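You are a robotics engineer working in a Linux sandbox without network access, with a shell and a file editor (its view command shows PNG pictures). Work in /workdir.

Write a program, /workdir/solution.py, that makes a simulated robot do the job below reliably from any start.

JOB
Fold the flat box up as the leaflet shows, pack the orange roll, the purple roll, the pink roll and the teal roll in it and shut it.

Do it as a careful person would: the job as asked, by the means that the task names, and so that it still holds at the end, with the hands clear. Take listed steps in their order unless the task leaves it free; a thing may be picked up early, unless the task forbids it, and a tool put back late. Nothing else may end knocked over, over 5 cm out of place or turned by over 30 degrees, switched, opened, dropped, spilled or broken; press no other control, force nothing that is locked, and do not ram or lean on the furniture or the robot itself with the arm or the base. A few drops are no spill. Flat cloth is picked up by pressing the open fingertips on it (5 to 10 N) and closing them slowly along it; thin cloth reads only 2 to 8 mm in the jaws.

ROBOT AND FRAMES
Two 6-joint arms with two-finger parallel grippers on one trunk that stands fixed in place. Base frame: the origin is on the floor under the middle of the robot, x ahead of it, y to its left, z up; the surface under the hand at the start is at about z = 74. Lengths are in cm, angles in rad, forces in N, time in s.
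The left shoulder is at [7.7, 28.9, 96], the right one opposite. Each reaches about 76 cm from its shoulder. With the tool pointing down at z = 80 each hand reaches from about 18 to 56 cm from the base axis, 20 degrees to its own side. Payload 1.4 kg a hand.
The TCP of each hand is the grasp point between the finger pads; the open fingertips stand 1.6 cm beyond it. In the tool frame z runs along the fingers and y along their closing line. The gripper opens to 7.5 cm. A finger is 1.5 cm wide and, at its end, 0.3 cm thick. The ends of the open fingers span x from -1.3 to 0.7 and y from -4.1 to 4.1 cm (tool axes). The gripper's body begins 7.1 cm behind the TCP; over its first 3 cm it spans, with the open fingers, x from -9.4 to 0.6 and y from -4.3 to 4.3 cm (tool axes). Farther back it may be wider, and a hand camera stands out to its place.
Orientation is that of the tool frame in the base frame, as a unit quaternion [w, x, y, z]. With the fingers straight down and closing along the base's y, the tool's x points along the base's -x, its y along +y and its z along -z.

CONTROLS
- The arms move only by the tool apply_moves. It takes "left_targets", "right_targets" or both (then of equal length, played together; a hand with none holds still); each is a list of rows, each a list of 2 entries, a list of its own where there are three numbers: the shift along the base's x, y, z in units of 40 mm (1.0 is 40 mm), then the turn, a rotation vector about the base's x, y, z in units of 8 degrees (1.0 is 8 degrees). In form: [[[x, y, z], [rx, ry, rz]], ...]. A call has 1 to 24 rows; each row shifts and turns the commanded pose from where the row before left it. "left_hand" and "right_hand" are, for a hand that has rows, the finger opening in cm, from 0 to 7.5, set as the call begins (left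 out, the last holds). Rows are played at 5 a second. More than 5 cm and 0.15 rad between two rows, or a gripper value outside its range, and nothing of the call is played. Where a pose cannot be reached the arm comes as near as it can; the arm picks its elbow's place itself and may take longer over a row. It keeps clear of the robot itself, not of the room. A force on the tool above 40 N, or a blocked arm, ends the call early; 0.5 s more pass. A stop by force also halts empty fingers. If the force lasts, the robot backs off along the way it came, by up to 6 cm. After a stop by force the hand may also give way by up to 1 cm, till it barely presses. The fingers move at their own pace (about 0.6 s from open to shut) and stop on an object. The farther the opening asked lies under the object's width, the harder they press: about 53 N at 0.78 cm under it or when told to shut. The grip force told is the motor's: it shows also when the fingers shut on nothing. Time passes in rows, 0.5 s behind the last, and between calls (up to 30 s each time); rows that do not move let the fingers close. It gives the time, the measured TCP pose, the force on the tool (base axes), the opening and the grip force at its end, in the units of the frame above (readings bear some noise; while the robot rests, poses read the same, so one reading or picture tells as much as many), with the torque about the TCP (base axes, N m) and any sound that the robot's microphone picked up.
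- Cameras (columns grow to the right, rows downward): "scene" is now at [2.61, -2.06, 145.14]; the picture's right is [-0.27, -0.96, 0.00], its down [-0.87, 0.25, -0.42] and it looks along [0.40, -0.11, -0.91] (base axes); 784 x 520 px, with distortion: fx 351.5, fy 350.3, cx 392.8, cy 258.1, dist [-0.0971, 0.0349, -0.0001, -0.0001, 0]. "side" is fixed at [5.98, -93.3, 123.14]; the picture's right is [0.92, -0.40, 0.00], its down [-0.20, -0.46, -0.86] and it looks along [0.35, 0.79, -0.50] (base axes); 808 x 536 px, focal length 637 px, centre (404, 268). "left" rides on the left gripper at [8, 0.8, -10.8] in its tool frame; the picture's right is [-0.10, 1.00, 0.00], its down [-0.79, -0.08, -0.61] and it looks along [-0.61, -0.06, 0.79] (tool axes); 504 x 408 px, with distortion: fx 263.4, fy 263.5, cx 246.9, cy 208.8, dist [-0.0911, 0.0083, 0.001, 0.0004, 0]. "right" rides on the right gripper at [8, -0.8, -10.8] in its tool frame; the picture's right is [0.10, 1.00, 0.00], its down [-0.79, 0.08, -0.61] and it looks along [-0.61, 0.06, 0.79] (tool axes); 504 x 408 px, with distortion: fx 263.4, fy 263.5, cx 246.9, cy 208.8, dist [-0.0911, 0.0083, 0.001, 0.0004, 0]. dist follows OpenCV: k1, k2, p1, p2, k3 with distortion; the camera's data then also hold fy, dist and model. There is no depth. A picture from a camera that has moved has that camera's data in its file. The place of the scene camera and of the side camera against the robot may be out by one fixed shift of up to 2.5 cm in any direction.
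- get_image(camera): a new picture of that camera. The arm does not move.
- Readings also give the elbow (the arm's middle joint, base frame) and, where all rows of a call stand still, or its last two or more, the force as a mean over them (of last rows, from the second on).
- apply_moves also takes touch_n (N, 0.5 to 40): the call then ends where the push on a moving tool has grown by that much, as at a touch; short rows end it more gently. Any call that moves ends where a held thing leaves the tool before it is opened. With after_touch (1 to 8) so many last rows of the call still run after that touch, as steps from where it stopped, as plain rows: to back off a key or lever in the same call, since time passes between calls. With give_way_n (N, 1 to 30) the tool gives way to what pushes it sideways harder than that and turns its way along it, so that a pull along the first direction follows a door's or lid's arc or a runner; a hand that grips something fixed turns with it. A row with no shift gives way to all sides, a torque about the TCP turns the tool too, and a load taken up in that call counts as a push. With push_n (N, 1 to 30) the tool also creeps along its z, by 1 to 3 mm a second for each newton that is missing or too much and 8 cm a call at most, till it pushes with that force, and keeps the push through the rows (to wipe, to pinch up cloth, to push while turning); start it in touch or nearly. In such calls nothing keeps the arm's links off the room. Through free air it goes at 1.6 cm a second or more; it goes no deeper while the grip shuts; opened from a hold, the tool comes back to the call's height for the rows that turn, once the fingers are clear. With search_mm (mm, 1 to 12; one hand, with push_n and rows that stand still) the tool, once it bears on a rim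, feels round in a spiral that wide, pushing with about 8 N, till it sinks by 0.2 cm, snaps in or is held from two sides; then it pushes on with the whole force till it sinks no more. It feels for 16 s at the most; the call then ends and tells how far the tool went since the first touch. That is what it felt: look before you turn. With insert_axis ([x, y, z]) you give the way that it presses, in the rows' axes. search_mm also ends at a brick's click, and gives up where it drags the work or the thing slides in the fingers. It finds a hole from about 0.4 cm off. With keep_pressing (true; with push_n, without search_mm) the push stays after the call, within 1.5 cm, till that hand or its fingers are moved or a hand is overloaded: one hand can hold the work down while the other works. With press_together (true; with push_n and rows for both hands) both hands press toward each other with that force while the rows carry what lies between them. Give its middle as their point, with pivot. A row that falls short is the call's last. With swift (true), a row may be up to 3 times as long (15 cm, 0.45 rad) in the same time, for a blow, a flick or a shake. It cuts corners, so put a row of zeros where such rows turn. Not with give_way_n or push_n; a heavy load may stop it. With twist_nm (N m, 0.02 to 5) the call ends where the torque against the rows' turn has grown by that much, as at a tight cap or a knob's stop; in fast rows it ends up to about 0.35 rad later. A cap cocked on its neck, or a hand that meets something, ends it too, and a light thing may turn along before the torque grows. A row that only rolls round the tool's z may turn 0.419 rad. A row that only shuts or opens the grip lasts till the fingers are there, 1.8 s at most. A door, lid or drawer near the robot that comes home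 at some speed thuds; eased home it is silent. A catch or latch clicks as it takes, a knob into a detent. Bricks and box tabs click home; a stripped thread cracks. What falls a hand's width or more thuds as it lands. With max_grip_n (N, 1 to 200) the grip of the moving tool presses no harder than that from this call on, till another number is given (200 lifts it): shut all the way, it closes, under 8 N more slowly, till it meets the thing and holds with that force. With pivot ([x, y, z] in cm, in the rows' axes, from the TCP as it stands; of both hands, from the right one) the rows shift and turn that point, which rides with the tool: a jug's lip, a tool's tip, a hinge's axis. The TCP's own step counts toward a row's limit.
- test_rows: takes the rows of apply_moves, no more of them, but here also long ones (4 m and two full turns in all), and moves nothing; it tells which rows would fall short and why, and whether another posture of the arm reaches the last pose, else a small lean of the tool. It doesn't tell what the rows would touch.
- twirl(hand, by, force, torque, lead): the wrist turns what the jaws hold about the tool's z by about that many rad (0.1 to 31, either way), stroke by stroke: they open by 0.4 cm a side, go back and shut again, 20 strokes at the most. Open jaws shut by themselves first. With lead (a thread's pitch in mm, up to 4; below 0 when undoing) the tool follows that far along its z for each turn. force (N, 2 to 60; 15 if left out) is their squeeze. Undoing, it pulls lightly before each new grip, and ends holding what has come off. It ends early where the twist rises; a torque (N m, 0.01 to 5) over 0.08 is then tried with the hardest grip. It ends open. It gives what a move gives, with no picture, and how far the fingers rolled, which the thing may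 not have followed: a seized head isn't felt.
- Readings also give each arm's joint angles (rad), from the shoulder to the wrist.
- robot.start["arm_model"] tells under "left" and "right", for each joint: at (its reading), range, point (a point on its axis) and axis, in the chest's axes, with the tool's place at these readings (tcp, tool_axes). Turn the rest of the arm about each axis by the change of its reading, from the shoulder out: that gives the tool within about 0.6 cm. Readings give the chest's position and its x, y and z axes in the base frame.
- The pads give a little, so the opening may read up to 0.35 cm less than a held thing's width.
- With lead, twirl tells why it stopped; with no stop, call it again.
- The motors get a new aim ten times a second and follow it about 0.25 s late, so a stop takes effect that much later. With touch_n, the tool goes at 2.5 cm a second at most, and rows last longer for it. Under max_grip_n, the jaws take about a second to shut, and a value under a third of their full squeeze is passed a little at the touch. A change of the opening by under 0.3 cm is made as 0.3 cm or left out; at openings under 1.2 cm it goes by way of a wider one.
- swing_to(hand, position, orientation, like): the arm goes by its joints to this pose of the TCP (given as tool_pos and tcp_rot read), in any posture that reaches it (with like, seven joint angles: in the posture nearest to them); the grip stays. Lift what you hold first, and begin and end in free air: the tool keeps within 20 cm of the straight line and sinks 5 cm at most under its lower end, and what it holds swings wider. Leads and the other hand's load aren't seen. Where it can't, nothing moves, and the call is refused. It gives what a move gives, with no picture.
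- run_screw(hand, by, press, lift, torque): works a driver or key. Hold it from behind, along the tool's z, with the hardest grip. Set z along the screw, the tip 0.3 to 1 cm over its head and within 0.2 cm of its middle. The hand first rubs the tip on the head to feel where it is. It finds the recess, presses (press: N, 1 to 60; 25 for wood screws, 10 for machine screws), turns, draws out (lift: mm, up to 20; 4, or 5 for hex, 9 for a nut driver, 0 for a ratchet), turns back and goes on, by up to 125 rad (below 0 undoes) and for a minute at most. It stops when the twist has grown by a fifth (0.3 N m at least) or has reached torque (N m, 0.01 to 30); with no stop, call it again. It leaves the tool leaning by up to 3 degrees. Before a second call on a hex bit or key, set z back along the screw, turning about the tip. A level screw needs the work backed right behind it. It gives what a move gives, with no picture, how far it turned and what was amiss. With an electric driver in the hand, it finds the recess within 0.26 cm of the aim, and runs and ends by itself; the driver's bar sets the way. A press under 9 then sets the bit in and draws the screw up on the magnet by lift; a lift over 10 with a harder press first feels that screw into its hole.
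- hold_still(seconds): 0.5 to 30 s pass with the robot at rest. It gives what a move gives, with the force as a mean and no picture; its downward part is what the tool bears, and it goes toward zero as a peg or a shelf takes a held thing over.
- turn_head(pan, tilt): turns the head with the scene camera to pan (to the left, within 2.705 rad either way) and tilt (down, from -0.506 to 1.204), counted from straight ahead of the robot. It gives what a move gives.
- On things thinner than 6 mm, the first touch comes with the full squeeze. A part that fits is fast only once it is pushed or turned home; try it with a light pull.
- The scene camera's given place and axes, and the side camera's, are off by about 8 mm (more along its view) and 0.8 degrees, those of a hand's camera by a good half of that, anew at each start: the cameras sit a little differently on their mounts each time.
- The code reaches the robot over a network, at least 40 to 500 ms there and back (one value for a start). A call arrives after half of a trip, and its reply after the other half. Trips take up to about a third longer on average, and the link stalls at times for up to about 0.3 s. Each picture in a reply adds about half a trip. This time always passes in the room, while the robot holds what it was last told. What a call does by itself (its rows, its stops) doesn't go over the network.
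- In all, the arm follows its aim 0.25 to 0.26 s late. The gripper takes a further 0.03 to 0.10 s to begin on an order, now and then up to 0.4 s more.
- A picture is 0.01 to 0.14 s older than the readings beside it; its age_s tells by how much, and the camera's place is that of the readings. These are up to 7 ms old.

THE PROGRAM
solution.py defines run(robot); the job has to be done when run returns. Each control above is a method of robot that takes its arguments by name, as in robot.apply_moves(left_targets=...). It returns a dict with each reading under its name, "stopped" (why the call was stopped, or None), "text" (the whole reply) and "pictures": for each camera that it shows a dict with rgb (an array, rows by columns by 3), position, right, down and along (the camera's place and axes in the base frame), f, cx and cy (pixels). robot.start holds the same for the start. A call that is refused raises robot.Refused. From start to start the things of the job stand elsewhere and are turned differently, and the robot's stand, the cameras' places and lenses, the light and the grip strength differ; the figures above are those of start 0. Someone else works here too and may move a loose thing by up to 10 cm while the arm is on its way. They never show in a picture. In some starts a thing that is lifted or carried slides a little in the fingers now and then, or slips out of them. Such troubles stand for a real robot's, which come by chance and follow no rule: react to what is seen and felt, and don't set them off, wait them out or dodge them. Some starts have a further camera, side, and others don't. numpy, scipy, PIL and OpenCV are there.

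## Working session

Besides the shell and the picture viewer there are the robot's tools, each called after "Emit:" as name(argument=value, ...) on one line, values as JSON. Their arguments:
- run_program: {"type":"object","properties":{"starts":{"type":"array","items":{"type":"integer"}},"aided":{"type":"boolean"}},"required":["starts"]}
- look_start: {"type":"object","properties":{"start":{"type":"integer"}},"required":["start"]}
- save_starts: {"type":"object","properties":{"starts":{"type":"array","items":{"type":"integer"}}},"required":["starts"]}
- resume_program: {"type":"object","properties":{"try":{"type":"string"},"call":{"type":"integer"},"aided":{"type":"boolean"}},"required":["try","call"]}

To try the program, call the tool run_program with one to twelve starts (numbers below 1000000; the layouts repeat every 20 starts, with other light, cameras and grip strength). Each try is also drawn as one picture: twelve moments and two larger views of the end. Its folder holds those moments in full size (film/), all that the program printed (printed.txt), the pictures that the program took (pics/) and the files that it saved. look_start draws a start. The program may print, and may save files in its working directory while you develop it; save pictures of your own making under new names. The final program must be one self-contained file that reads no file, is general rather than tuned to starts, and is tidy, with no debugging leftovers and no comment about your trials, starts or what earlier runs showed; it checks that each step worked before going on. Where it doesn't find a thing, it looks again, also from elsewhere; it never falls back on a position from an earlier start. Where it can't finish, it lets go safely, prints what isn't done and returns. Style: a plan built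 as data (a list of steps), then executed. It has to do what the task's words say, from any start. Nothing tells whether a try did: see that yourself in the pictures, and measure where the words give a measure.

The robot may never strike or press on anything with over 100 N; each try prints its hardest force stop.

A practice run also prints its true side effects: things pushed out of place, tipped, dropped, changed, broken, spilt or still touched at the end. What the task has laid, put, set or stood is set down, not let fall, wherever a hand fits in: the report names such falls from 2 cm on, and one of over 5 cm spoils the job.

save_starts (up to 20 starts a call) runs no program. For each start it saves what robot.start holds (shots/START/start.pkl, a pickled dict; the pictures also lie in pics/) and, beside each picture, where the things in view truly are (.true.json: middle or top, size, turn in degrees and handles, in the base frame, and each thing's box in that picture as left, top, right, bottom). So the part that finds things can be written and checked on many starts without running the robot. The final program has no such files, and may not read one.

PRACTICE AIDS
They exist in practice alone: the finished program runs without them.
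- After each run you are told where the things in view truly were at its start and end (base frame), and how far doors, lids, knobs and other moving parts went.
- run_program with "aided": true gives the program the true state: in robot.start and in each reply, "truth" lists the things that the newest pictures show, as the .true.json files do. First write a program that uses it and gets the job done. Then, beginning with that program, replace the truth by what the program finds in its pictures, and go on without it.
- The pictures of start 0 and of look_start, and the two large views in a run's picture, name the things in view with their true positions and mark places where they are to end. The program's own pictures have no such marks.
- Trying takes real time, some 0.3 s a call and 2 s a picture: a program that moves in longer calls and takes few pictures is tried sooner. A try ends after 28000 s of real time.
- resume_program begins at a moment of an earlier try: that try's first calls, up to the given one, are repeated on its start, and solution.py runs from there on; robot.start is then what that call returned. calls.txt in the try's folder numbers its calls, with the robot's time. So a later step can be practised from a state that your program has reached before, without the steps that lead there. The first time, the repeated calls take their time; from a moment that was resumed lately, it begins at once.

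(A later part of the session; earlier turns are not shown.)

```bash
cd /workdir; cat src/b_vision.py src/c_robot.py
```

```text
# ---------------------------------------------------------------- pictures

def sample(image, pixels):
    """The image's values at pixels, which have two leading axes."""
    pixels = np.asarray(pixels, np.float32)
    return cv2.remap(image, pixels[..., 0], pixels[..., 1], cv2.INTER_LINEAR, borderMode=cv2.BORDER_REPLICATE)


class View:
    """A picture with its camera. Balls stand for the arms in it."""

    def __init__(self, picture):
        self.rgb = np.asarray(picture["rgb"])
        self.eye = np.array(picture["position"], float)
        self.R = Rotation.from_matrix(np.array([picture[k] for k in ("right", "down", "along")]).T).as_matrix()
        self.focal = vec(picture["f"], picture.get("fy", picture["f"]))
        self.centre = vec(picture["cx"], picture["cy"])
        self.lens = np.array(picture.get("dist", [0] * 5), float)
        self.size = np.array(self.rgb.shape[1::-1])
        self.balls = np.zeros((0, 3)), np.zeros(0)
        smooth = cv2.GaussianBlur(self.rgb.astype(np.float32), (0, 0), .7)
        self.brown, self.light = smooth[..., 0] - smooth[..., 2], smooth.mean(-1)

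    def shift(self, change):
        self.eye = self.eye + change[:3]
        self.R = cv2.Rodrigues(np.array(change[3:6]))[0] @ self.R

    def project(self, points):
        q = (points - self.eye) @ self.R
        u = q[..., :2] / np.maximum(q[..., 2:], 1e-3)
        u = u * np.minimum(1, 1.7 / (np.linalg.norm(u, axis=-1, keepdims=True) + 1e-9))
        r = (u * u).sum(-1, keepdims=True)
        k1, k2, p1, p2, k3 = self.lens
        tilt = vec(p2, p1)
        return (u * (1 + r * (k1 + r * (k2 + r * k3)) + 2 * (u @ tilt)[..., None]) + r * tilt) * self.focal + self.centre

    def on_plane(self, pixels, z):
        K = np.array([[self.focal[0], 0, self.centre[0]], [0, self.focal[1], self.centre[1]], [0, 0, 1]])
        u = cv2.undistortPointsIter(np.array(pixels, float).reshape(-1, 1, 2), K, self.lens, None, None, (3, 30, 1e-7))
        rays = np.c_[u[:, 0], np.ones(len(u))] @ self.R.T
        return self.eye + rays * ((z - self.eye[2]) / rays[:, 2:])

    def sees(self, points, border=5):
        """Whether points are in the picture and not behind an arm."""
        pixels = self.project(points)
        rays, centres = unit(points - self.eye), self.balls[0] - self.eye
        along = rays @ centres.T
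        hidden = ((centres ** 2).sum(1) - along ** 2 < self.balls[1] ** 2) & (along > 0)
        hidden &= along - self.balls[1] < np.linalg.norm(points - self.eye, axis=1)[:, None]
        return (pixels > border).all(1) & (pixels < self.size - border - 1).all(1) & ~hidden.any(1)


# The outline of a finger as its camera sees it: x, distance beyond the pad, z (tool axes).
FINGER_BACK = np.array([(.55, .07, 1.56), (.55, .28, 1.56), (.55, .75, -1.1), (.55, 2.34, -4.9)])
FINGER_PAD = np.array([(.3, .07, 1.8), (-.7, .07, 1.73), (-1.4, .07, 1.07), (-4.2, .07, -3.07)])


def mount_shift(view, pose, opening):
    """How far a hand camera sits off its told place (tool axes), found from the fingers' outline."""
    points, tangents = [], []
    for side in (-1, 1):
        for line, way in ((FINGER_BACK, 1), (FINGER_PAD, -1)):
            line = (line + [0, opening / 2, 0]) * [1, side, 1]
            for a, b in zip(line, line[1:]):
                count = int(np.clip(np.linalg.norm(b - a) * 6, 2, 14))
                points += [a + (b - a) * (i + .5) / count for i in range(count)]
                tangents += [unit(b - a) * way * side] * count
    p, R = pose
    points, tangents = np.array(points) @ R.T + p, np.array(tangents) @ R.T
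    normals = unit(view.project(points + .05 * tangents) - view.project(points))[:, ::-1] * [1, -1]
    light = np.log(view.light + 40)
    best = np.zeros(3)
    for step, count, width in ((.17, 10, 3), (.05, 4, 1.5), (.02, 3, 1.2)):
        shifts = best + np.stack(np.meshgrid(*[np.arange(-count, count + 1) * step] * 3), -1).reshape(-1, 3)
        pixels = view.project(points - (shifts @ R.T)[:, None])
        rise = sample(light, pixels + normals * width) - sample(light, pixels - normals * width)
        best = shifts[np.clip(rise, -.2, .4).mean(1).argmax()]
    steps = np.arange(-3, 3.1, .25)
    for _ in range(2):
        pixels = view.project(points - R @ best)
        rise = np.maximum(np.diff(sample(view.light, pixels[:, None] + normals[:, None] * steps[:, None])), 1e-3) ** 2
        offsets = (rise * (steps[1:] - .125)).sum(1) / rise.sum(1)
        J = ((view.project(points - R @ best - .01 * R.T[:, None]) - pixels) * normals).sum(-1).T / .01
        weight = 1 / (1 + (offsets / .7) ** 2)
        best = best + np.linalg.solve((J.T * weight) @ J, (J.T * weight) @ offsets)
    return best


def card_edges(view, box, names=NAMES):
    """Points where the card's brown should end in the picture, the pixel ways out of it, and their panels."""
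    pick = np.isin(EDGE_OWNERS, [NAMES.index(n) for n in names])
    owners = EDGE_OWNERS[pick]
    points = np.einsum("nij,nj->ni", box.turns[owners], EDGE_POINTS[pick]) + box.shifts[owners]
    tangents = np.einsum("nij,nj->ni", box.turns[owners], EDGE_TANGENTS[pick])
    seen = view.sees(points)
    points, tangents, owners = points[seen], tangents[seen], owners[seen]
    depth = np.linalg.norm(points - view.eye, axis=1)
    across = unit(np.cross(tangents, points - view.eye)) * (depth / view.focal[0])[:, None]
    kinds, depths = box.cast(view.eye, unit(np.concatenate([points + k * across for k in (-1.6, -.3, .3, 1.6)]) - view.eye))
    face, depths = (kinds == 2).reshape(4, -1), depths.reshape(4, -1)
    good = (face[0] == face[1]) & (face[2] == face[3]) & (face[1] != face[2]) & (depths[1:3].min(0) > depth - .5)
    across *= np.where(face[0], 1, -1)[:, None]
    along = unit(view.project(points + .05 * tangents) - view.project(points))
    normals = along[:, ::-1] * [1, -1]
    normals *= np.sign(((view.project(points + across) - view.project(points)) * normals).sum(1))[:, None]
    return points[good], normals[good], owners[good]


def brown_drop(view, pixels, normals, width=1.5):
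    """How sharply the brown ends at pixels; about 0.3 at a clear edge."""
    inside, outside = pixels - normals * width, pixels + normals * width
    return (sample(view.brown, inside) - sample(view.brown, outside)) / (sample(view.light, inside) + 15)


def edge_offsets(view, points, normals, reach):
    """How many pixels from each point the brown really ends, and whether it does."""
    steps = np.arange(-reach, reach + .1, .5)
    pixels = view.project(points)[:, None] + normals[:, None] * steps[:, None]
    drop = brown_drop(view, pixels, normals[:, None])
    best = (np.minimum(drop, .25) + .2 * drop - .08 * (steps / reach) ** 2).argmax(1)
    weight = np.exp(-.5 * ((steps - steps[best, None]) / 1.2) ** 2) * np.maximum(drop, 1e-3) ** 3
    return (weight * steps).sum(1) / weight.sum(1), drop[np.arange(len(best)), best] > .07


def edge_score(view, box, names, slack=1.5):
    """Evidence for these panels' being as the box has them: edges found count for it, missing ones against."""
    points, normals, _ = card_edges(view, box, names)
    if not len(points):
        return 0.0
    pixels = view.project(points)[:, None] + normals[:, None] * vec(-slack, 0, slack)[:, None]
    drop = (brown_drop(view, pixels, normals[:, None]) * [.8, 1, .8]).max(1)
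    return float((np.clip(drop, 0, .2) / .2 - .3).sum())


def fit_box(view, box, prior, creases=(), reaches=(14, 9, 5, 3, 3), names=NAMES):
    """Fit the box's place, the camera's pose and some creases to the card's edges.

    prior is the covariance of the place (3), the camera's shift and turn (6) and the creases.
    Gives the box, the change of those, its covariance, and how many edge points agree, of how many.
    """
    known = np.linalg.inv(prior)
    total, information, agree, points = np.zeros(len(prior)), known, 0, ()
    for reach in reaches:
        points, normals, owners = card_edges(view, box, names)
        if len(points) < 8:
            break
        offsets, found = edge_offsets(view, points, normals, reach)
        motions = [X + 0 * points, Y + 0 * points, np.cross(UP, points - box.origin) * np.radians(1)]
        motions += [-axis + 0 * points for axis in np.eye(3)] + [-np.cross(axis, points - view.eye) for axis in np.eye(3)]
        for name in creases:
            middle, axis = box.crease(name)
            moved = np.isin(owners, [NAMES.index(n) for n in family(name)])
            motions.append(np.cross(axis, points - middle) * moved[:, None] * np.radians(1))
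        J = ((view.project(points + 1e-4 * np.array(motions)) - view.project(points)) * normals).sum(-1).T / 1e-4
        change = np.zeros(len(prior))
        for scale in np.geomspace(reach, max(.7, reach / 6), 6):
            weight = found / (1 + ((offsets - J @ change) / scale) ** 2) ** 2 / (2.5 * scale) ** 2
            information = (J.T * weight) @ J + known
            change = np.linalg.solve(information, (J.T * weight) @ offsets - known @ total)
        total += change
        view.shift(change[3:9])
        box = Box(box.place + change[:3], {**box.angles, **{n: box.angles[n] + d for n, d in zip(creases, change[9:])}})
        agree = int((found & (np.abs(offsets - J @ change) < 1.5)).sum())
    return box, total, np.linalg.inv(information), agree, len(points)


# ---------------------------------------------------------------- moving the arms

STIFFNESS = vec(8000, 8000, 8000, 1000, 1000, 1000)        # of the motors, N cm / rad
FLEX = vec(2, 2, 3, 10, 10, 10) * 1e-5                     # of what the motors do not read, rad / N cm
STICTION = vec(.0065, .020, .0165, .015, .015, .014)       # how far friction lets a joint trail, rad
PLATFORM = vec(-40, -42, 79), vec(17, 42, 86)              # corners of the plate that carries the arms


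class Stopped(Failed):
    """The robot ended a move early."""


def wrench(force, lever=(0, 0, 0)):
    """A force that acts at lever from the TCP."""
    return np.r_[force, np.cross(lever, force)]


def block_distance(points, low, high):
    return np.linalg.norm(np.maximum(np.maximum(low - points, points - high), 0), axis=-1)


class Arm(Linkage):
    """One arm. Its true joints are the read ones plus an offset that the hand camera measures."""

    def __init__(self, name, start):
        points = np.array(start["arm_model"][name]["point"]) @ np.array(start["chest axes"]) + start["chest position"]
        super().__init__(vec(*points[0, :2], points[1, 2]))
        self.name = name
        self.offset = np.zeros(6)
        self.mounts = []
        self.read(start)
        self.accept()
        (p, R), view = self.reading, View(start["pictures"][name])
        self.camera = R.T @ (view.eye - p), R.T @ view.R

    def read(self, reply):
        w, *xyz = reply[self.name + "_tcp_rot"]
        self.reading = vec(*reply[self.name + "_tool_pos"]), Rotation.from_quat([*xyz, w]).as_matrix()
        self.felt = vec(*reply[self.name + "_force"], *np.multiply(reply[self.name + "_torque"], 100))
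        self.opening = reply[self.name + "_opening"]
        self.squeeze = reply[self.name + "_finger_force"]

    def accept(self):
        """Take the measured pose as the commanded one, as the robot does after a stop."""
        self.told = self.reading
        self.aim = self.joints(*self.reading)
        self.slack, self.load = np.zeros(6), np.zeros(6)

    @property
    def q(self):
        q = self.joints(*self.reading) + self.offset
        return q + FLEX * (self.jacobian(q).T @ self.felt)

    @property
    def now(self):
        return self.pose(self.q)

    @property
    def goal(self):
        return self.aim + self.offset

    def margin(self, q):
        """How far joints are from their limits; negative where they cannot be reached."""
        q = q - self.offset
        return np.nan_to_num(np.minimum(q - LOWEST, HIGHEST - q).min(-1), nan=-1)

    def command(self, q, load):
        """The pose to command so that the arm, for all its friction, gets to joints q and exerts load there."""
        aim = q - self.offset
        self.slack = np.clip(self.slack + 5 * (aim - self.aim), -STICTION, STICTION)
        self.aim, self.load = aim, load
        ahead = aim + self.slack + (self.jacobian(q).T @ load) * (1 / STIFFNESS + FLEX)
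        self.told = self.pose(np.clip(ahead, LOWEST + .004, HIGHEST - .004))
        return self.told


class Robot:
    """The two arms, and what is known of the things round them."""

    def __init__(self, api):
        self.api = api
        self.arms = {name: Arm(name, api.start) for name in HANDS}
        self.box = None
        self.leaflet = None
        self.low_things = []
        self.doubt = np.zeros((15, 15))
        for k, arm in zip((3, 9), self.arms.values()):
            J = arm.jacobian(arm.q)[:3]
            self.doubt[k:k + 6, k:k + 6] = np.linalg.inv(np.diag(np.radians([1.5, 3, 3, 4, 2.5, 2.5]) ** -2) + J.T @ J)

    def take(self, reply):
        for arm in self.arms.values():
            arm.read(reply)
        return reply

    def play(self, paths, grips=None, loads=None, squeeze=None, wait=0, **options):
        """Play joint paths, one row a point. A hand's load grows to the given one over the first rows."""
        count = max(map(len, paths.values())) + wait
        poses = {}
        for name, path in paths.items():
            arm = self.arms[name]
            if arm.margin(np.array(path)).min() < -.03:
                raise Failed(f"the {name} arm cannot reach there")
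        for name, path in paths.items():
            arm = self.arms[name]
            before, after = arm.load, (loads or {}).get(name, np.zeros(6))
            shares = np.minimum(1, np.arange(1, count + 1) / min(4, count))[:, None]
            ramp = after if np.ndim(after) == 2 else before + (after - before) * shares
            poses[name] = [arm.told] + [arm.command(path[min(i, len(path) - 1)], ramp[min(i, len(ramp) - 1)])
                                        for i in range(count)]
        rows = {name: [] for name in paths}
        for i in range(count):
            steps = {name: (p[i + 1][0] - p[i][0], rotation_vector(p[i + 1][1] @ p[i][1].T)) for name, p in poses.items()}
            parts = 1 + int(max(max(np.linalg.norm(a) / 4.5, np.linalg.norm(b) / .14) for a, b in steps.values()))
            for name, (a, b) in steps.items():
                rows[name] += [[list(a / 4 / parts), list(np.degrees(b) / 8 / parts)]] * parts
        options.update({name + "_hand": float(np.clip(width, 0, 7.5)) for name, width in (grips or {}).items()})
        if squeeze:
            options["max_grip_n"] = squeeze
        for i in range(0, max(map(len, rows.values())), 24):
            reply = self.take(self.api.apply_moves(**{n + "_targets": r[i:i + 24] for n, r in rows.items()}, **options))
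            if reply["stopped"]:
                for name, arm in self.arms.items():
                    if name in paths or name in reply["stopped"]:
                        arm.accept()
                raise Stopped(reply["stopped"])
        return reply

    def move(self, arm, *poses, step=1.5, swing=5, grip=None, load=None, **options):
        """Move one hand through poses on straight lines, by step cm or swing degrees a row at most."""
        path, last = [], arm.pose(arm.goal)
        for pose in poses or [last]:
            angle = np.degrees(np.linalg.norm(rotation_vector(pose[1] @ last[1].T)))
            count = max(1, int(np.ceil(max(np.linalg.norm(pose[0] - last[0]) / step, angle / swing))))
            path += [arm.joints(*between(last, pose, (i + 1) / count)) for i in range(count)]
            last = pose
        return self.play({arm.name: path}, None if grip is None else {arm.name: grip},
                         None if load is None else {arm.name: load}, **options)

    def other(self, arm):
        return self.arms["left" if arm.name == "right" else "right"]

    def clearance(self, arm, q, opening, box=None, touching=False, other=True):
        """How far the arm stays from everything at joints q. Touching fingers are not kept off card and table."""
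        centres, radii = arm.balls(np.nan_to_num(q), opening)
        soft = centres[..., 2] - TABLE
        if box or self.box:
            soft = np.minimum(soft, (box or self.box).distance(centres))
        if touching:
            soft[..., :2 * len(FINGER_BALLS)] = np.inf
        gaps = [soft, block_distance(centres, *PLATFORM)]
        if self.leaflet is not None:
            gaps.append((centres - self.leaflet[0]) @ self.leaflet[1])
        for middle, radius, top in self.low_things:
            out = np.maximum(np.linalg.norm(centres[..., :2] - middle[:2], axis=-1) - radius, 0)
            gaps.append(np.hypot(out, np.maximum(centres[..., 2] - top, 0)))
        if other:
            partner = self.other(arm)
            places, sizes = partner.balls(partner.goal if other is True else other[0], partner.opening if other is True else other[1])
            squares = (centres ** 2).sum(-1)[..., None] + (places ** 2).sum(-1) - 2 * centres @ places.T
            gaps.append((np.sqrt(np.maximum(squares, 0)) - sizes).min(-1) - 2)
        return (np.min(gaps, 0) - radii).min(-1)

    def travel(self, arm, pose, grip=None):
        """Go to a pose through free air, round whatever is in the way."""
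        start, end = arm.goal, arm.joints(*pose)
        if arm.margin(end) < 0:
            raise Failed(f"the {arm.name} arm cannot reach there")
        width = max(arm.opening, grip or 0)

        def line(*stops):
            return np.concatenate([np.linspace(a, b, 2 + int(np.abs((b - a) * vec(55, 45, 40, 30, 28, 22)).max() / 2.5))[1:]
                                   for a, b in zip(stops, stops[1:])])

        def raised(q, by):
            p, R = arm.pose(q)
            options = [arm.joints(p + UP * by, turn(np.cross(p - arm.base, UP) / 45, lean) @ R) for lean in (0, 15, 30, 50)]
            return next((o for o in options if arm.margin(o) > 0), q)

        ends = self.clearance(arm, np.array([start, end]), width)
        routes = [()] + [(raised(start, a), raised(end, b)) for a, b in ((4, 4), (9, 9), (3, 14), (14, 3), (18, 18))]
        random = np.random.default_rng(0)
        for _ in range(150):
            via = np.clip(raised((start + end) / 2, 8) + random.normal(0, .4, 6), LOWEST + .1, HIGHEST - .1)
            routes.append((raised(start, random.uniform(0, 14)), via, raised(end, random.uniform(0, 14))))
        best = -np.inf, None
        for route in routes:
            path = line(start, *route, end)
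            steps = np.arange(1, len(path) + 1)
            wanted = np.minimum(2.5, np.minimum(ends[0] - .2 + .2 * steps, ends[1] - .4 + .2 * steps[::-1]))
            spare = (self.clearance(arm, path, width) - wanted).min()
            best = max(best, (spare, path), key=lambda pair: pair[0])
            if spare >= 0:
                break
        if best[0] < -1.5:
            raise Failed(f"no free way for the {arm.name} hand")
        self.play({arm.name: best[1]}, None if grip is None else {arm.name: grip}, wait=2)

    # ------------------------------------------------------------ looking

    def view(self, camera):
        """A new picture. A hand camera's pose is corrected by all that is known of its arm."""
        view = View(self.api.get_image(camera=camera)["pictures"][camera])
        if camera in self.arms:
            arm = self.arms[camera]
            place, axes = arm.camera
            arm.reading = placed(view.eye, view.R @ axes.T, place)
            if len(arm.mounts) < 5 and (arm.opening > 5 or not arm.mounts):
                arm.mounts.append(mount_shift(view, arm.reading, arm.opening))
            p, R = arm.now
            view.eye, view.R = p + R @ (place + np.median(arm.mounts, 0)), R @ axes
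        balls = [[part[:-4 if name == camera else None] for part in arm.balls(arm.q, arm.opening)]
                 for name, arm in self.arms.items()]
        view.balls = np.vstack([b[0] for b in balls]), np.concatenate([b[1] for b in balls]) + .1
        return view

    def look(self, arm, creases=None, slid=1.0):
        """Measure the box with a hand camera, and with it the arm's offsets.

        creases gives for each crease in doubt the range that its angle may lie in;
        slid is how far the box may have moved.
        """
        view, creases = self.view(arm.name), creases or {}
        self.doubt[:3, :3] += np.diag(vec(slid, slid, 3 * slid) ** 2)
        k = 3 + 6 * HANDS.index(arm.name)
        link = np.zeros((9, 15))
        link[:3, :3], link[3:, k:k + 6] = np.eye(3), arm.jacobian(arm.q, view.eye)
        prior = link @ self.doubt @ link.T + np.diag(vec(0, 0, 0, .12, .12, .12, .006, .006, .006) ** 2)
        unsure = {n for name in creases for n in family(name)}
        rough = np.sqrt(prior[6, 6] + prior[7, 7]) > .03 or slid > 1.5
        box, change, spread, _, _ = fit_box(view, self.box, prior, (), (30, 20, 14, 9, 5, 3)[0 if rough else 2:],
                                            [n for n in NAMES if n not in unsure])
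        for name, (low, high) in creases.items():
            trials = [box.folded({name: a}) for a in np.arange(low, high + 1, 2.5)]
            box = max(trials, key=lambda trial: edge_score(view, trial, family(name)))
        wide = np.diag(np.r_[np.zeros(9), np.full(len(creases), 25.0)])
        wide[:9, :9] = 2 * spread
        box, more, after, agree, count = fit_box(view, box, wide, list(creases), (4, 3))
        if agree < max(30, .6 * count):
            raise Failed("the box is not seen where it should be")
        gain = self.doubt @ link.T @ np.linalg.inv(prior)
        arm_changes = gain @ (change + more[:9])
        self.doubt += gain @ (2 * after[:9, :9] - prior) @ gain.T * .5
        for j, each in zip((3, 9), self.arms.values()):
            each.offset = each.offset + arm_changes[j:j + 6]
        self.box = box
        return view
```

```bash
cd /workdir; cat src/d_fold.py devbot.py e14.py
```

```text
# ---------------------------------------------------------------- placing a hand

def tool(line, roll=0, lean=0, flip=1):
    """Fingers down and closing along the level way line. roll lifts the finger on that side,
    lean swings the fingers to the left of line, and flip = -1 puts the camera on the other side."""
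    y = line * flip
    return turn(np.cross(line, UP), roll) @ turn(line, lean) @ np.c_[np.cross(UP, y), y, -UP]


def placed(point, R, tip=(0, 0, TIP)):
    """The pose that brings a point of the tool to a point in the room."""
    return point - R @ np.asarray(tip, float), R


def lifted(pose, by):
    return pose[0] + UP * by, pose[1]


def merit(robot, arm, poses, opening=WIDE, **options):
    """How well the arm takes all these poses: negative if one is out of reach or not clear."""
    q = arm.joints(np.array([p for p, _ in poses]), np.array([R for _, R in poses]))
    margin = arm.margin(q).min()
    if margin < 0 or np.abs(np.diff(q[:, 5])).max(initial=0) > 2.5:
        return margin - 9
    return min(margin * 10 - .4, robot.clearance(arm, q, opening, touching=True, **options).min())


def choose(options, rate, what):
    """The option with the highest rating, which has to be positive."""
    options = list(options)
    ratings = [rate(option) for option in options]
    if max(ratings) <= 0:
        raise Failed(f"no way to {what}")
    return options[int(np.argmax(ratings))]

# ======== dev harness
import pickle,glob,sys
np.set_printoptions(precision=2,suppress=True,linewidth=200)
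TRUE={'left side':'far side','right side':'near side','left front ear':'far front ear','right front ear':'near front ear','left back ear':'far back ear','right back ear':'near back ear','left lid wing':'far wing','right lid wing':'near wing','lid flap':'flap'}
class Api:
    def __init__(s,r): s.r=r; s.start=r.start; s.T={}; s.n=0; s.t=r.start['time_s']; s.see(r.start); s.ex=None
    def see(s,o):
        s.fresh=set()
        for t in o.get('truth') or []:
            n=t['name'].replace('flat box ',''); n=TRUE.get(n,n); s.T[n]=t; s.fresh.add(n)
    def __getattr__(s,name):
        def f(**k):
            o=getattr(s.r,name)(**k); s.n+=1; s.see(o); s.t=o.get('time_s',s.t); s.o=o
            if o.get('stopped'): print('STOP',s.n,o['stopped'][:110])
            ex=[l for l in o['text'].split('\n') if l.split(':')[0] not in o and l.strip()] if name=='apply_moves' else s.ex
            if ex and ex!=s.ex: print('TEXT',s.n,[l[:200] for l in ex[:3]])
            s.ex=ex
            if o.get('sound'): print('SOUND',s.n,o['sound'])
            return o
        return f
HIST={}
def save(r,tag=''):
    st=dict(arms={h:{k:v for k,v in a.__dict__.items()} for h,a in r.arms.items()},box=r.box and (r.box.place,r.box.angles),rest={k:v for k,v in r.__dict__.items() if k not in('api','arms','box')},n=r.api.n,T=r.api.T)
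    HIST[r.api.t]=pickle.dumps(st); pickle.dump(HIST,open('state.pkl','wb'))
    if tag: print(f'== {tag}: call {r.api.n}')
def boot(robot):
    r=Robot(Api(robot)); globals()["CUR"]=r
    if robot.start['time_s']>0:
        H=pickle.load(open(glob.glob(f'/workdir/runs/{RESUME}*/state.pkl')[0],'rb')); HIST.update({t:v for t,v in H.items() if t<=robot.start['time_s']+.01})
        st=pickle.loads(HIST[max(HIST)]); assert abs(max(HIST)-robot.start['time_s'])<.02,(max(HIST),robot.start['time_s'])
        for h,a in st['arms'].items(): r.arms[h].__dict__.update(a)
        r.box=st['box'] and Box(*st['box']); r.__dict__.update(st['rest']); r.api.n=st['n']; r.api.T={**st['T'],**r.api.T}
    return r
def truebox(r):
    T=r.api.T; b=T['flat box']
    return Box([*b['centre'][:2],(b['yaw']+360)%360-180],{n:T[n]['now'] if n in T else 0. for n in NAMES[1:]})
def say(r,tag,arm=None,parts=(),extra=''):
    T=r.api.T; out=f'{r.api.n} {tag}:'
    if arm:
        p,R=arm.now; g=arm.pose(arm.goal)
        out+=f' dp{((p-g[0])@r.box.R).round(1)} dr{(np.degrees(rotation_vector(R@g[1].T))@r.box.R).round(0)} F{(arm.felt[:3]@r.box.R).round(0)} o{arm.opening:.2f} g{arm.squeeze:.0f}'
    out+=' | '+' '.join(f"{n}={T[n]['now']:.0f}{'' if n in r.api.fresh else '*'}/{r.box.angles[n]:.0f}" for n in parts if n in T)
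    if 'flat box' in T: b=truebox(r); out+=f" B{b.place[:2]}{b.place[2]:.0f}/{r.box.place.round(1)}"
    print(out,extra)
def snap(r,view,name=None,box=None):
    s=1.3; im=cv2.resize(view.rgb[:,:,::-1],None,fx=s,fy=s); P,N,O=card_edges(view,box or r.box)
    if len(P):
        off,ok=edge_offsets(view,P,N,3)
        for u,o,k in zip(view.project(P),off,ok): cv2.circle(im,tuple(int(v) for v in (u+.5)*s),1,(0,255,0) if k and abs(o)<1.5 else (0,0,255),-1)
    cv2.imwrite(f'fit_{r.api.n:03d}{name or ""}.png',im)
def calibrate(r,arm,spots):
    for (x,y,z),head,roll,lean in spots:
        opts=[placed(r.box.at((x+dx,y+dy,z)),tool(turn(UP,head+dh)@Y,roll,lean+dl)) for dx in (0,-4,4) for dy in (0,5) for dh in (0,-25,25) for dl in (0,-15,-30,-45,15)]
        ok=[o for o in opts if merit(r,arm,[o])>1]
        r.travel(arm,ok[0],WIDE); v=r.look(arm,slid=.01); snap(r,v)
        say(r,'cal',arm,extra=f'{np.degrees(arm.offset).round(1)}')
def drag(r,arm,goal):
    a=r.box; b=Box(goal); R=tool(Y)
    def P(box,h,z): return placed(box.at((0,0,z)),turn(UP,box.place[2]+h)@R)
    h=choose((0,30,-30,60,-60,90,-90),lambda h:merit(r,arm,[P(a,h,4),P(a,h,.3),P(b,h,.3)]),'drag')
    r.travel(arm,P(a,h,3),WIDE); r.move(arm,P(a,h,.3),step=.5,load=wrench(-UP*5),wait=2); say(r,'down',arm)
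    way=unit(b.origin-a.origin)
    r.move(arm,P(b,h,.3),step=.5,swing=2,load=wrench(-UP*5+way*2),wait=2); say(r,'dragged',arm)
    r.move(arm,load=wrench(-UP*2),wait=2); r.move(arm,P(b,h,7),step=1); r.box=b; r.look(arm,slid=2); say(r,'seen',arm)
def edge_gap(th,a,d,L):
    Tz=.3+.3*sin(max(a,0))
    if th-a<90: return (d+L*cos(th)+.15*sin(th))*cos(a)+(.15+L*sin(th)-.15*cos(th)-Tz)*sin(a)
    return (.15+d*sin(th)+(Tz-.15)*cos(th))/sin(th-a)
def edge_depth(th,a,d,L): return (.15+L*sin(th)-.15*cos(th)-.3-.3*sin(max(a,0)))*cos(a)-(d+L*cos(th)+.15*sin(th))*sin(a)
class Thumb:
    def __init__(s,r,arm,name,along,lean,flip):
        s.__dict__.update(r=r,arm=arm,name=name,along=along,lean=lean,flip=flip); s.renew()
    def renew(s):
        mid,ax=s.r.box.crease(s.name); s.u=unit(np.cross(UP,ax)); s.at=(mid+ax*s.along)*[1,1,0]+UP*TABLE
    def tip(s,op,share=0): return vec(-.55*np.sign(tool(s.u,0,s.lean,s.flip)[2,0].round(3)),s.flip*op*(share-.5),TIP)
    def pose(s,d,a,op,z=.3): return placed(s.at-s.u*d+UP*(z+.28*sin(max(a,0))),tool(s.u,a,s.lean,s.flip),s.tip(op))
    def load(s,a,op,N,H=0,share=0): return wrench(-UP*N-s.u*H,tool(s.u,a,s.lean,s.flip)@s.tip(op,share))
    def state(s):
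        s.renew(); p,R=s.arm.now; t=p+R@s.tip(s.arm.opening)-s.at
        return -t@s.u,t[2],np.degrees(np.arcsin(R[2,1]*s.flip))
    def say(s,tag,look=False):
        e='fk d%.2f z%.2f a%.1f'%s.state()
        if look:
            r=s.r; v=r.view(s.arm.name); b=r.box.folded({s.name:r.api.T[s.name]['now']})
            b,ch,_,ag,n=fit_box(v,b,np.diag(vec(1,1,3,.01,.01,.5,.03,.03,.001)**2),(),(20,14,9,5,3,3)); snap(r,v,box=b)
            p,R=s.arm.now; Q=cv2.Rodrigues(ch[6:9])[0]; t=v.eye+Q@(p+R@s.tip(s.arm.opening)-(v.eye-ch[3:6])); mid,ax=b.crease(s.name)
            e+=' cam d%.2f z%.2f a%.1f %d/%d'%(-(t-mid)@unit(np.cross(UP,ax)),t[2]-74,np.degrees(np.arcsin((Q@R)[2,1]*s.flip)),ag,n)
        say(s.r,tag,s.arm,[s.name],e)
def ratchet(r,arm,name,L,along,top,G=10,N=20,H=2):
    th=r.box.angles[name]; d=min(WIDE-.55-L*cos(th)-.15*sin(th),4.5); a0=-3.5 if th<5 else 0
    def rate(o):
        t=Thumb(r,arm,name,along,*o); return min(2,merit(r,arm,[t.pose(d,0,WIDE,6),t.pose(d,-4,WIDE),t.pose(d,32,5)]))-abs(o[0])/40+.01*o[1]
    t=Thumb(r,arm,name,along,*choose([(g,f) for g in (0,10,-10,20,-20,30,-30) for f in (1,-1)],rate,'fold'))
    r.travel(arm,t.pose(d,0,WIDE,5.5),WIDE); snap(r,r.look(arm,{name:(max(0,th-15),th+15)})); t.renew(); t.say(f'hover {t.lean} {t.flip}')
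    th=r.box.angles[name]; d=min(WIDE-.55-L*cos(th)-.15*sin(th),4.5)
    r.move(arm,t.pose(d,a0,WIDE,1.3),step=1); r.move(arm,t.pose(d,a0,WIDE),step=.3,load=t.load(a0,WIDE,3),wait=1)
    r.move(arm,load=t.load(a0,WIDE,N,0,.1*(th<5)),wait=4); t.say(f'press d{d:.2f}',1)
    op=edge_gap(th,a0,d,L); h0=edge_depth(th,a0,d,L)
    r.move(arm,t.pose(d,a0,op),load=t.load(a0,op,N,H,.1*(th<5)),grip=2.5,squeeze=G,wait=8); t.say(f'closed exp {op:.2f}')
    last=a0
    for a in top:
        P=[]
        for x in np.linspace(last,a,5)[1:]:
            T=np.arange(0,130,.5); t1=T[np.argmax([edge_depth(y,x,d,L)>=h0 for y in T])]; op=edge_gap(t1,x,d,L); P.append(t.pose(d,x,op))
        r.move(arm,*P,swing=1.5,load=t.load(a,op,N,H),wait=2); last=a; t.say(f'roll {a} exp th{t1} op{op:.2f}',1)
    r.move(arm,t.pose(d,last,WIDE),load=t.load(a,WIDE,4),grip=WIDE,wait=3); r.move(arm,t.pose(d,5,WIDE,6),step=1)
    m=r.api.T[name]['now']; r.box=r.box.folded({name:m})
def run(robot):
    r=boot(robot); R=r.arms['right']; L=r.arms['left']; r.box=truebox(r); r.doubt[:3,:3]=np.diag(vec(1,1,2)**2)
    r.leaflet=vec(r.api.T['label roll tray']['centre'][0]+17,0,74),vec(-.866,0,.5)
    r.travel(L,(vec(28,32,100),tool(Y)))
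    calibrate(r,R,[((0,0,12),0,0,0),((0,-4,8),90,15,0),((-2,-8,8),-60,-20,0),((0,-18,9),0,15,-20),((-4,4,7),60,0,15)])
    drag(r,R,(34,-16,0)); save(r,'dragged')
    ratchet(r,R,'near side',3.92,0,(10,18,26)); save(r,'g1')
    ratchet(r,R,'near side',3.92,0,(10,18,26)); save(r,'g2')
```

```bash
cd /workdir; ls runs/027*; cat runs/027*/printed.txt | cut -c1-220; cat mont.py; cat dv.py; cat t7.py; cat mock.py
```

```text
calls.txt
film
film.png
fit_003.png
fit_005.png
fit_008.png
fit_010.png
fit_012.png
fit_020.png
fit_024.png
fit_027.png
fit_029.png
fit_031.png
pics
printed.txt
solution.py
state.pkl
3 cal: dp[-0.2 -0.3 -0.2] dr[-1.  1.  0.] F[-3. -1. -1.] o7.52 g0 |  B[ 39.5 -10.4]-7/[ 40.  -10.5  -6.7] [ 0.4 -1.4  1.4 -3.7 -0.5  0.2]
5 cal: dp[-0.5 -0.1  0.1] dr[-0.  1. -0.] F[-4. -1. -0.] o7.52 g0 |  B[ 39.5 -10.4]-7/[ 40.4 -10.4  -6.5] [ 0.6 -1.6  1.8 -5.2 -1.1  0.3]
8 cal: dp[-0.1 -0.  -0.4] dr[-0.  0.  0.] F[ 3.  2. -1.] o7.52 g0 |  B[ 39.5 -10.4]-7/[ 40.4 -10.7  -5. ] [ 0.4 -1.2  1.6 -4.1 -1.2 -1.7]
10 cal: dp[ 0.1 -0.1  0. ] dr[-0. -0. -0.] F[3. 0. 0.] o7.52 g0 |  B[ 39.5 -10.4]-7/[ 40.9 -10.4  -6.4] [ 0.5 -0.6  0.5 -3.2 -0.4 -0. ]
12 cal: dp[-0.6 -0.2  0. ] dr[-1.  1.  0.] F[-5. -3.  0.] o7.52 g0 |  B[ 39.5 -10.4]-7/[ 40.5 -10.7  -4.9] [-0.1 -1.4  1.6 -4.4 -0.7 -1.9]
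14 down: dp[-0.6 -0.5  0.5] dr[-1.  1. -0.] F[-1. -3. 10.] o7.48 g0 |  B[ 39.5 -10.4]-7/[ 40.5 -10.7  -4.9] 
15 dragged: dp[0.4 0.4 0.3] dr[ 1. -1. -0.] F[5. 4. 6.] o7.48 g0 |  B[ 34.1 -14.4]-3/[ 40.5 -10.7  -4.9] 
18 seen: dp[-0.2  0.1 -0.1] dr[0. 0. 0.] F[-0. -0. -2.] o7.52 g0 |  B[ 34.1 -14.4]-3/[ 35.2 -14.9  -1.1] 
== dragged: call 18
20 hover 0 1: dp[-0.2  0.3 -0.2] dr[ 1.  0. -0.] F[ 2.  3. -1.] o7.52 g0 | near side=0/9 B[ 34.1 -14.4]-3/[ 35.4 -13.4  -0.3] fk d2.35 z5.27 a1.0
24 press d2.96: dp[-0.2 -0.2  0.6] dr[-0.  0. -0.] F[ 4. -0. 23.] o7.44 g0 | near side=0/9 B[ 34.1 -14.4]-3/[ 35.4 -13.4  -0.3] fk d2.78 z0.86 a-3.3 cam d2.65 z0.61 a-2.9 108/127
25 closed exp 6.82: dp[-0.5 -0.3  0.4] dr[-1.  1. -0.] F[-4.  1. 22.] o5.92 g6 | near side=0/9 B[ 34.  -14.3]-3/[ 35.4 -13.4  -0.3] fk d1.97 z0.63 a-2.2
27 roll 10 exp th34.0 op6.52: dp[-1.3 -0.7  0.3] dr[-2.  2. -0.] F[-8. -1. 18.] o5.56 g12 | near side=19/9 B[ 34.  -14.3]-3/[ 35.4 -13.4  -0.3] fk d1.17 z0.64 a11.7 cam d1.91 z0.49 a10.8 72/85
29 roll 18 exp th49.0 op6.17: dp[-0.5 -0.6 -0.1] dr[-1.  1. -0.] F[-5. -2. 15.] o3.44 g0 | near side=10/9 B[ 34.2 -14.3]-3/[ 35.4 -13.4  -0.3] fk d0.96 z0.71 a19.2 cam d1.40 z0.42 a18.4 78/83
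31 roll 26 exp th64.0 op5.71: dp[-0.8 -0.7 -0.3] dr[-2.  1. -0.] F[-7. -4. 16.] o2.32 g0 | near side=10/9 B[ 34.2 -14.2]-3/[ 35.4 -13.4  -0.3] fk d0.58 z0.92 a26.9 cam d1.39 z0.45 a25.2 67/68
== g1: call 33
Traceback (most recent call last):
  File "solution.py", line 837, in run
    ratchet(r,R,'near side',3.92,0,(10,18,26)); save(r,'g2')
    ~~~~~~~^^^^^^^^^^^^^^^^^^^^^^^^^^^^^^^^^^^
  File "solution.py", line 816, in ratchet
    r.travel(arm,t.pose(d,0,WIDE,5.5),WIDE); snap(r,r.look(arm,{name:(max(0,th-15),th+15)})); t.renew(); t.say(f'hover {t.lean} {t.flip}')
                                                    ~~~~~~^^^^^^^^^^^^^^^^^^^^^^^^^^^^^^^^^
  File "solution.py", line 678, in look
    raise Failed("the box is not seen where it should be")
<run_path>.Failed: the box is not seen where it should be
import cv2,numpy as np,glob,sys
# usage: mont.py glob [cols] [crop x0,y0,x1,y1|-] [scale] [idx list]
fs=sorted(glob.glob(sys.argv[1])); cols=int(sys.argv[2]) if len(sys.argv)>2 else 4
if len(sys.argv)>5: fs=eval('fs'+sys.argv[5]) if sys.argv[5][0]=='[' else [fs[int(i)] for i in sys.argv[5].split(',')]
ims=[]
for f in fs:
    im=cv2.imread(f)
    if len(sys.argv)>3 and sys.argv[3]!='-':
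        x0,y0,x1,y1=map(int,sys.argv[3].split(','));im=im[y0:y1,x0:x1]
    s=float(sys.argv[4]) if len(sys.argv)>4 else 1
    im=cv2.resize(im,None,fx=s,fy=s,interpolation=cv2.INTER_CUBIC if s>=1 else cv2.INTER_AREA)
    cv2.putText(im,f.split('/')[-1][:-4],(3,14),0,.5,(0,255,255),1);ims.append(im)
H=max(i.shape[0] for i in ims);W=max(i.shape[1] for i in ims)
ims=[cv2.copyMakeBorder(i,0,H-i.shape[0],0,W-i.shape[1],0) for i in ims]
ims+=[ims[0]*0]*(-len(ims)%cols)
cv2.imwrite('v/m.png',np.vstack([np.hstack(ims[k:k+cols]) for k in range(0,len(ims),cols)]))
import pickle,glob,json,sys,time
for f in sorted(glob.glob('/workdir/src/[ab]_*.py')): exec(open(f).read())
np.set_printoptions(precision=2,suppress=True,linewidth=190)
def q2R(q): return Rotation.from_quat([q[1],q[2],q[3],q[0]]).as_matrix()
def draw(view,box,s=1.4):
    im=cv2.resize(view.rgb[:,:,::-1],None,fx=s,fy=s)
    P,N,O=card_edges(view,box)
    if len(P):
        off,ok=edge_offsets(view,P,N,3)
        for u,o,k in zip(view.project(P),off,ok): cv2.circle(im,tuple(int(v) for v in (u+.5)*s),1,(0,255,0) if k and abs(o)<1.5 else (0,0,255),-1)
    return im
def sheet(ims,cols=3,f='v/m.png'):
    H=max(i.shape[0] for i in ims);W=max(i.shape[1] for i in ims)
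    ims=[cv2.copyMakeBorder(i,0,H-i.shape[0],0,W-i.shape[1],0) for i in ims]; ims+=[ims[0]*0]*(-len(ims)%cols)
    cv2.imwrite(f,np.vstack([np.hstack(ims[k:k+cols]) for k in range(0,len(ims),cols)]))
exec(open('dv.py').read())
for i in (0,5,18):
  st=pickle.load(open(f'shots/{i}/start.pkl','rb'))
  for h,s in (('left',1),('right',-1)):
    L=Linkage(vec(6,30*s,96)); p=np.array(st[h+'_tool_pos']);R=q2R(st[h+'_tcp_rot']); q=L.joints(p,R)
    print(q-[0,0,-np.pi/2,0,0,0],np.array(st[h+'_joint angles'])[[0,1,3,4,5,6]],np.abs(L.pose(q)[0]-p).max(),mount_shift(View(st['pictures'][h]),(p,R),7.5))
D=pickle.load(open('runs/024_start18/cal.pkl','rb')); ims=[]; L=Linkage(vec(6,-30,96))
for h,pic,(p,R),q,ff,op,T in D:
    v=View(pic); m=mount_shift(v,(p,R),op); v.eye+=R@m; cp,cR=R.T@(v.eye-p),R.T@v.R
    q=L.joints(p,R)+np.radians([1.25,-2.57,3.27,-4.27,-.83,1.16]); p,R=L.pose(q); v.eye=p+R@cp; v.R=R@cR
    c,r=L.balls(q,op); v.balls=c[:-4],r[:-4]
    b=Box([43.7,-10.8,-9],None).folded({'near side':70}); t=time.time()
    b,tot,cov,ag,n=fit_box(v,b,np.diag(vec(1,1,3,.3,.3,.3,.01,.01,.01,10)**2),['near side'])
    sc=[edge_score(v,b.folded({'near side':a}),family('near side')) for a in range(0,130,6)]
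    print(m,b.place,round(b.angles['near side'],1),tot[3:6],np.degrees(tot[6:9]),ag,n,np.sqrt(np.diag(cov))[[0,1,2,9]],round(time.time()-t,2),np.round(sc).astype(int)); ims.append(draw(v,b,1))
sheet(ims)
"""Dry run without physics: renders the box that the program believes in. usage: mock.py start | mock.py run call"""
import sys,pickle,json,glob,os,copy,numpy as np,cv2
from scipy.spatial.transform import Rotation as Rt
G={'__name__':'sol'}; exec(compile(open('/workdir/solution.py').read(),'solution.py','exec'),G)
class Mock:
    Refused=Exception
    def __init__(s,i):
        s.start=st=pickle.load(open(f'/workdir/shots/{i}/start.pkl','rb')); T={}
        for f in glob.glob(f'/workdir/shots/{i}/pics/*.true.json'):
            for t in json.load(open(f))['things']: T[t['name']]=t
        st['truth']=list(T.values()); s.o={k:copy.deepcopy(v) for k,v in st.items() if k not in('pictures','truth','arm_model')}; s.o['text']=''
        s.P={h:(np.array(st[h+'_tool_pos']),Rt.from_quat(np.roll(st[h+'_tcp_rot'],-1)).as_matrix()) for h in('left','right')}
    def reply(s):
        r=G.get('CUR')
        for h,a in r.arms.items():
            p,R=a.pose(a.aim); s.P[h]=p,R; s.o[h+'_tool_pos']=list(p); s.o[h+'_tcp_rot']=list(np.roll(Rt.from_matrix(R).as_quat(),1)); s.o[h+'_force']=[0,0,0]; s.o[h+'_torque']=[0,0,0]
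        s.o['time_s']+=1; s.o['stopped']=None; return dict(s.o)
    def apply_moves(s,**k):
        for h in s.P:
            if h+'_hand' in k: assert h+'_targets' in k; s.o[h+'_opening']=k[h+'_hand']
            assert len(k.get(h+'_targets',[]))<=24 and np.isfinite(np.array(k.get(h+'_targets',[0]))).all()
        return s.reply()
    def hold_still(s,**k): return s.reply()
    def get_image(s,camera):
        r=G['CUR']; pic=dict(s.start['pictures'][camera])
        if camera in s.P:
            a=r.arms[camera]; p,R=a.pose(a.aim); C=R@a.camera[1]; pic.update(position=p+R@a.camera[0],right=C[:,0],down=C[:,1],along=C[:,2])
            if len(a.mounts)<5: a.mounts=[np.zeros(3)]*5
        v=G['View'](pic); W,H=v.size
        if camera in s.P: p,R=a.pose(a.aim+a.offset); v.eye,v.R=p+R@(a.camera[0]+np.median(a.mounts,0)),R@a.camera[1]
        im=np.full((H*2,W*2,3),120,'u1'); b=r.box; Q=[]
        for n,pn in G['PANELS'].items():
            o=np.array(pn[3]); o=np.concatenate([np.linspace(x,y,8)[:-1] for x,y in zip(o,np.roll(o,-1,0))]); F=[b.on(n,np.c_[o,o[:,0]*0+z]) for z in(.15,-.15)]
            F.sort(key=lambda f:-np.linalg.norm(f.mean(0)-v.eye)); Q.append((n!='base',abs(b.angles.get(n,0))>5,-np.linalg.norm(F[0].mean(0)-v.eye),F))
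        px=lambda P:np.int32(v.project(P)*2+1)
        for q in sorted(Q,key=lambda q:q[:3]):
            cv2.fillPoly(im,[px(q[3][0])],(50,45,40) if q[1] else (170,135,95)); cv2.fillPoly(im,[px(q[3][1])],(170,135,95))
            if not q[0]:
                for sl in G['SLOTS']: cv2.fillPoly(im,[px(b.on('base',np.c_[sl,[.15]*4]))],(60,60,60))
        pic['rgb']=cv2.resize(im,(int(W),int(H)),interpolation=cv2.INTER_AREA); return dict(pictures={camera:pic},text='',time_s=s.o['time_s'])
os.makedirs('/tmp/mock',exist_ok=True); os.chdir('/tmp/mock'); G['MOCK']=True
m=Mock(int(sys.argv[1]))
if len(sys.argv)>2:
    H=pickle.load(open(glob.glob(f'/workdir/runs/{G["RESUME"]}*/state.pkl')[0],'rb')); t=[t for t,v in H.items() if pickle.loads(v)['n']==int(sys.argv[2])][0]
    m.start['time_s']=m.o['time_s']=t; m.start['truth']=[]
G['run'](m)
```

View /workdir/start0/pics/000_scene.png

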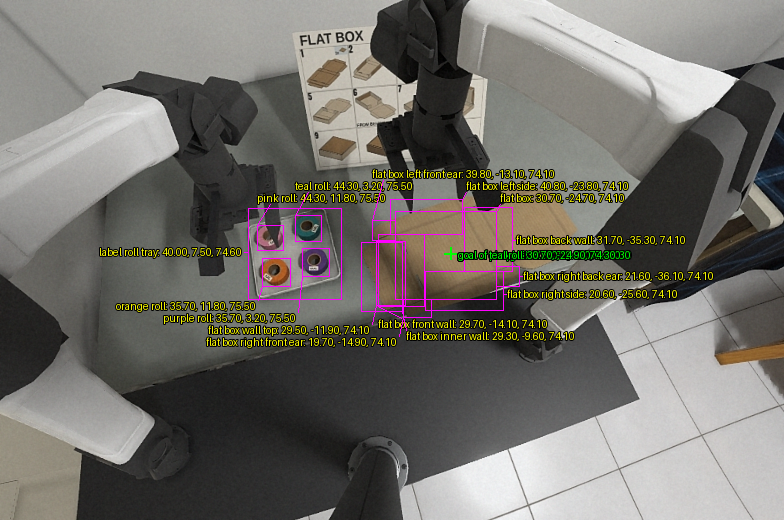

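```bash
cd /workdir; python mont.py 'runs/027*/fit_*.png' 3 - 0.8 0,1,2,3,4,5
```

```text
(no output)
```

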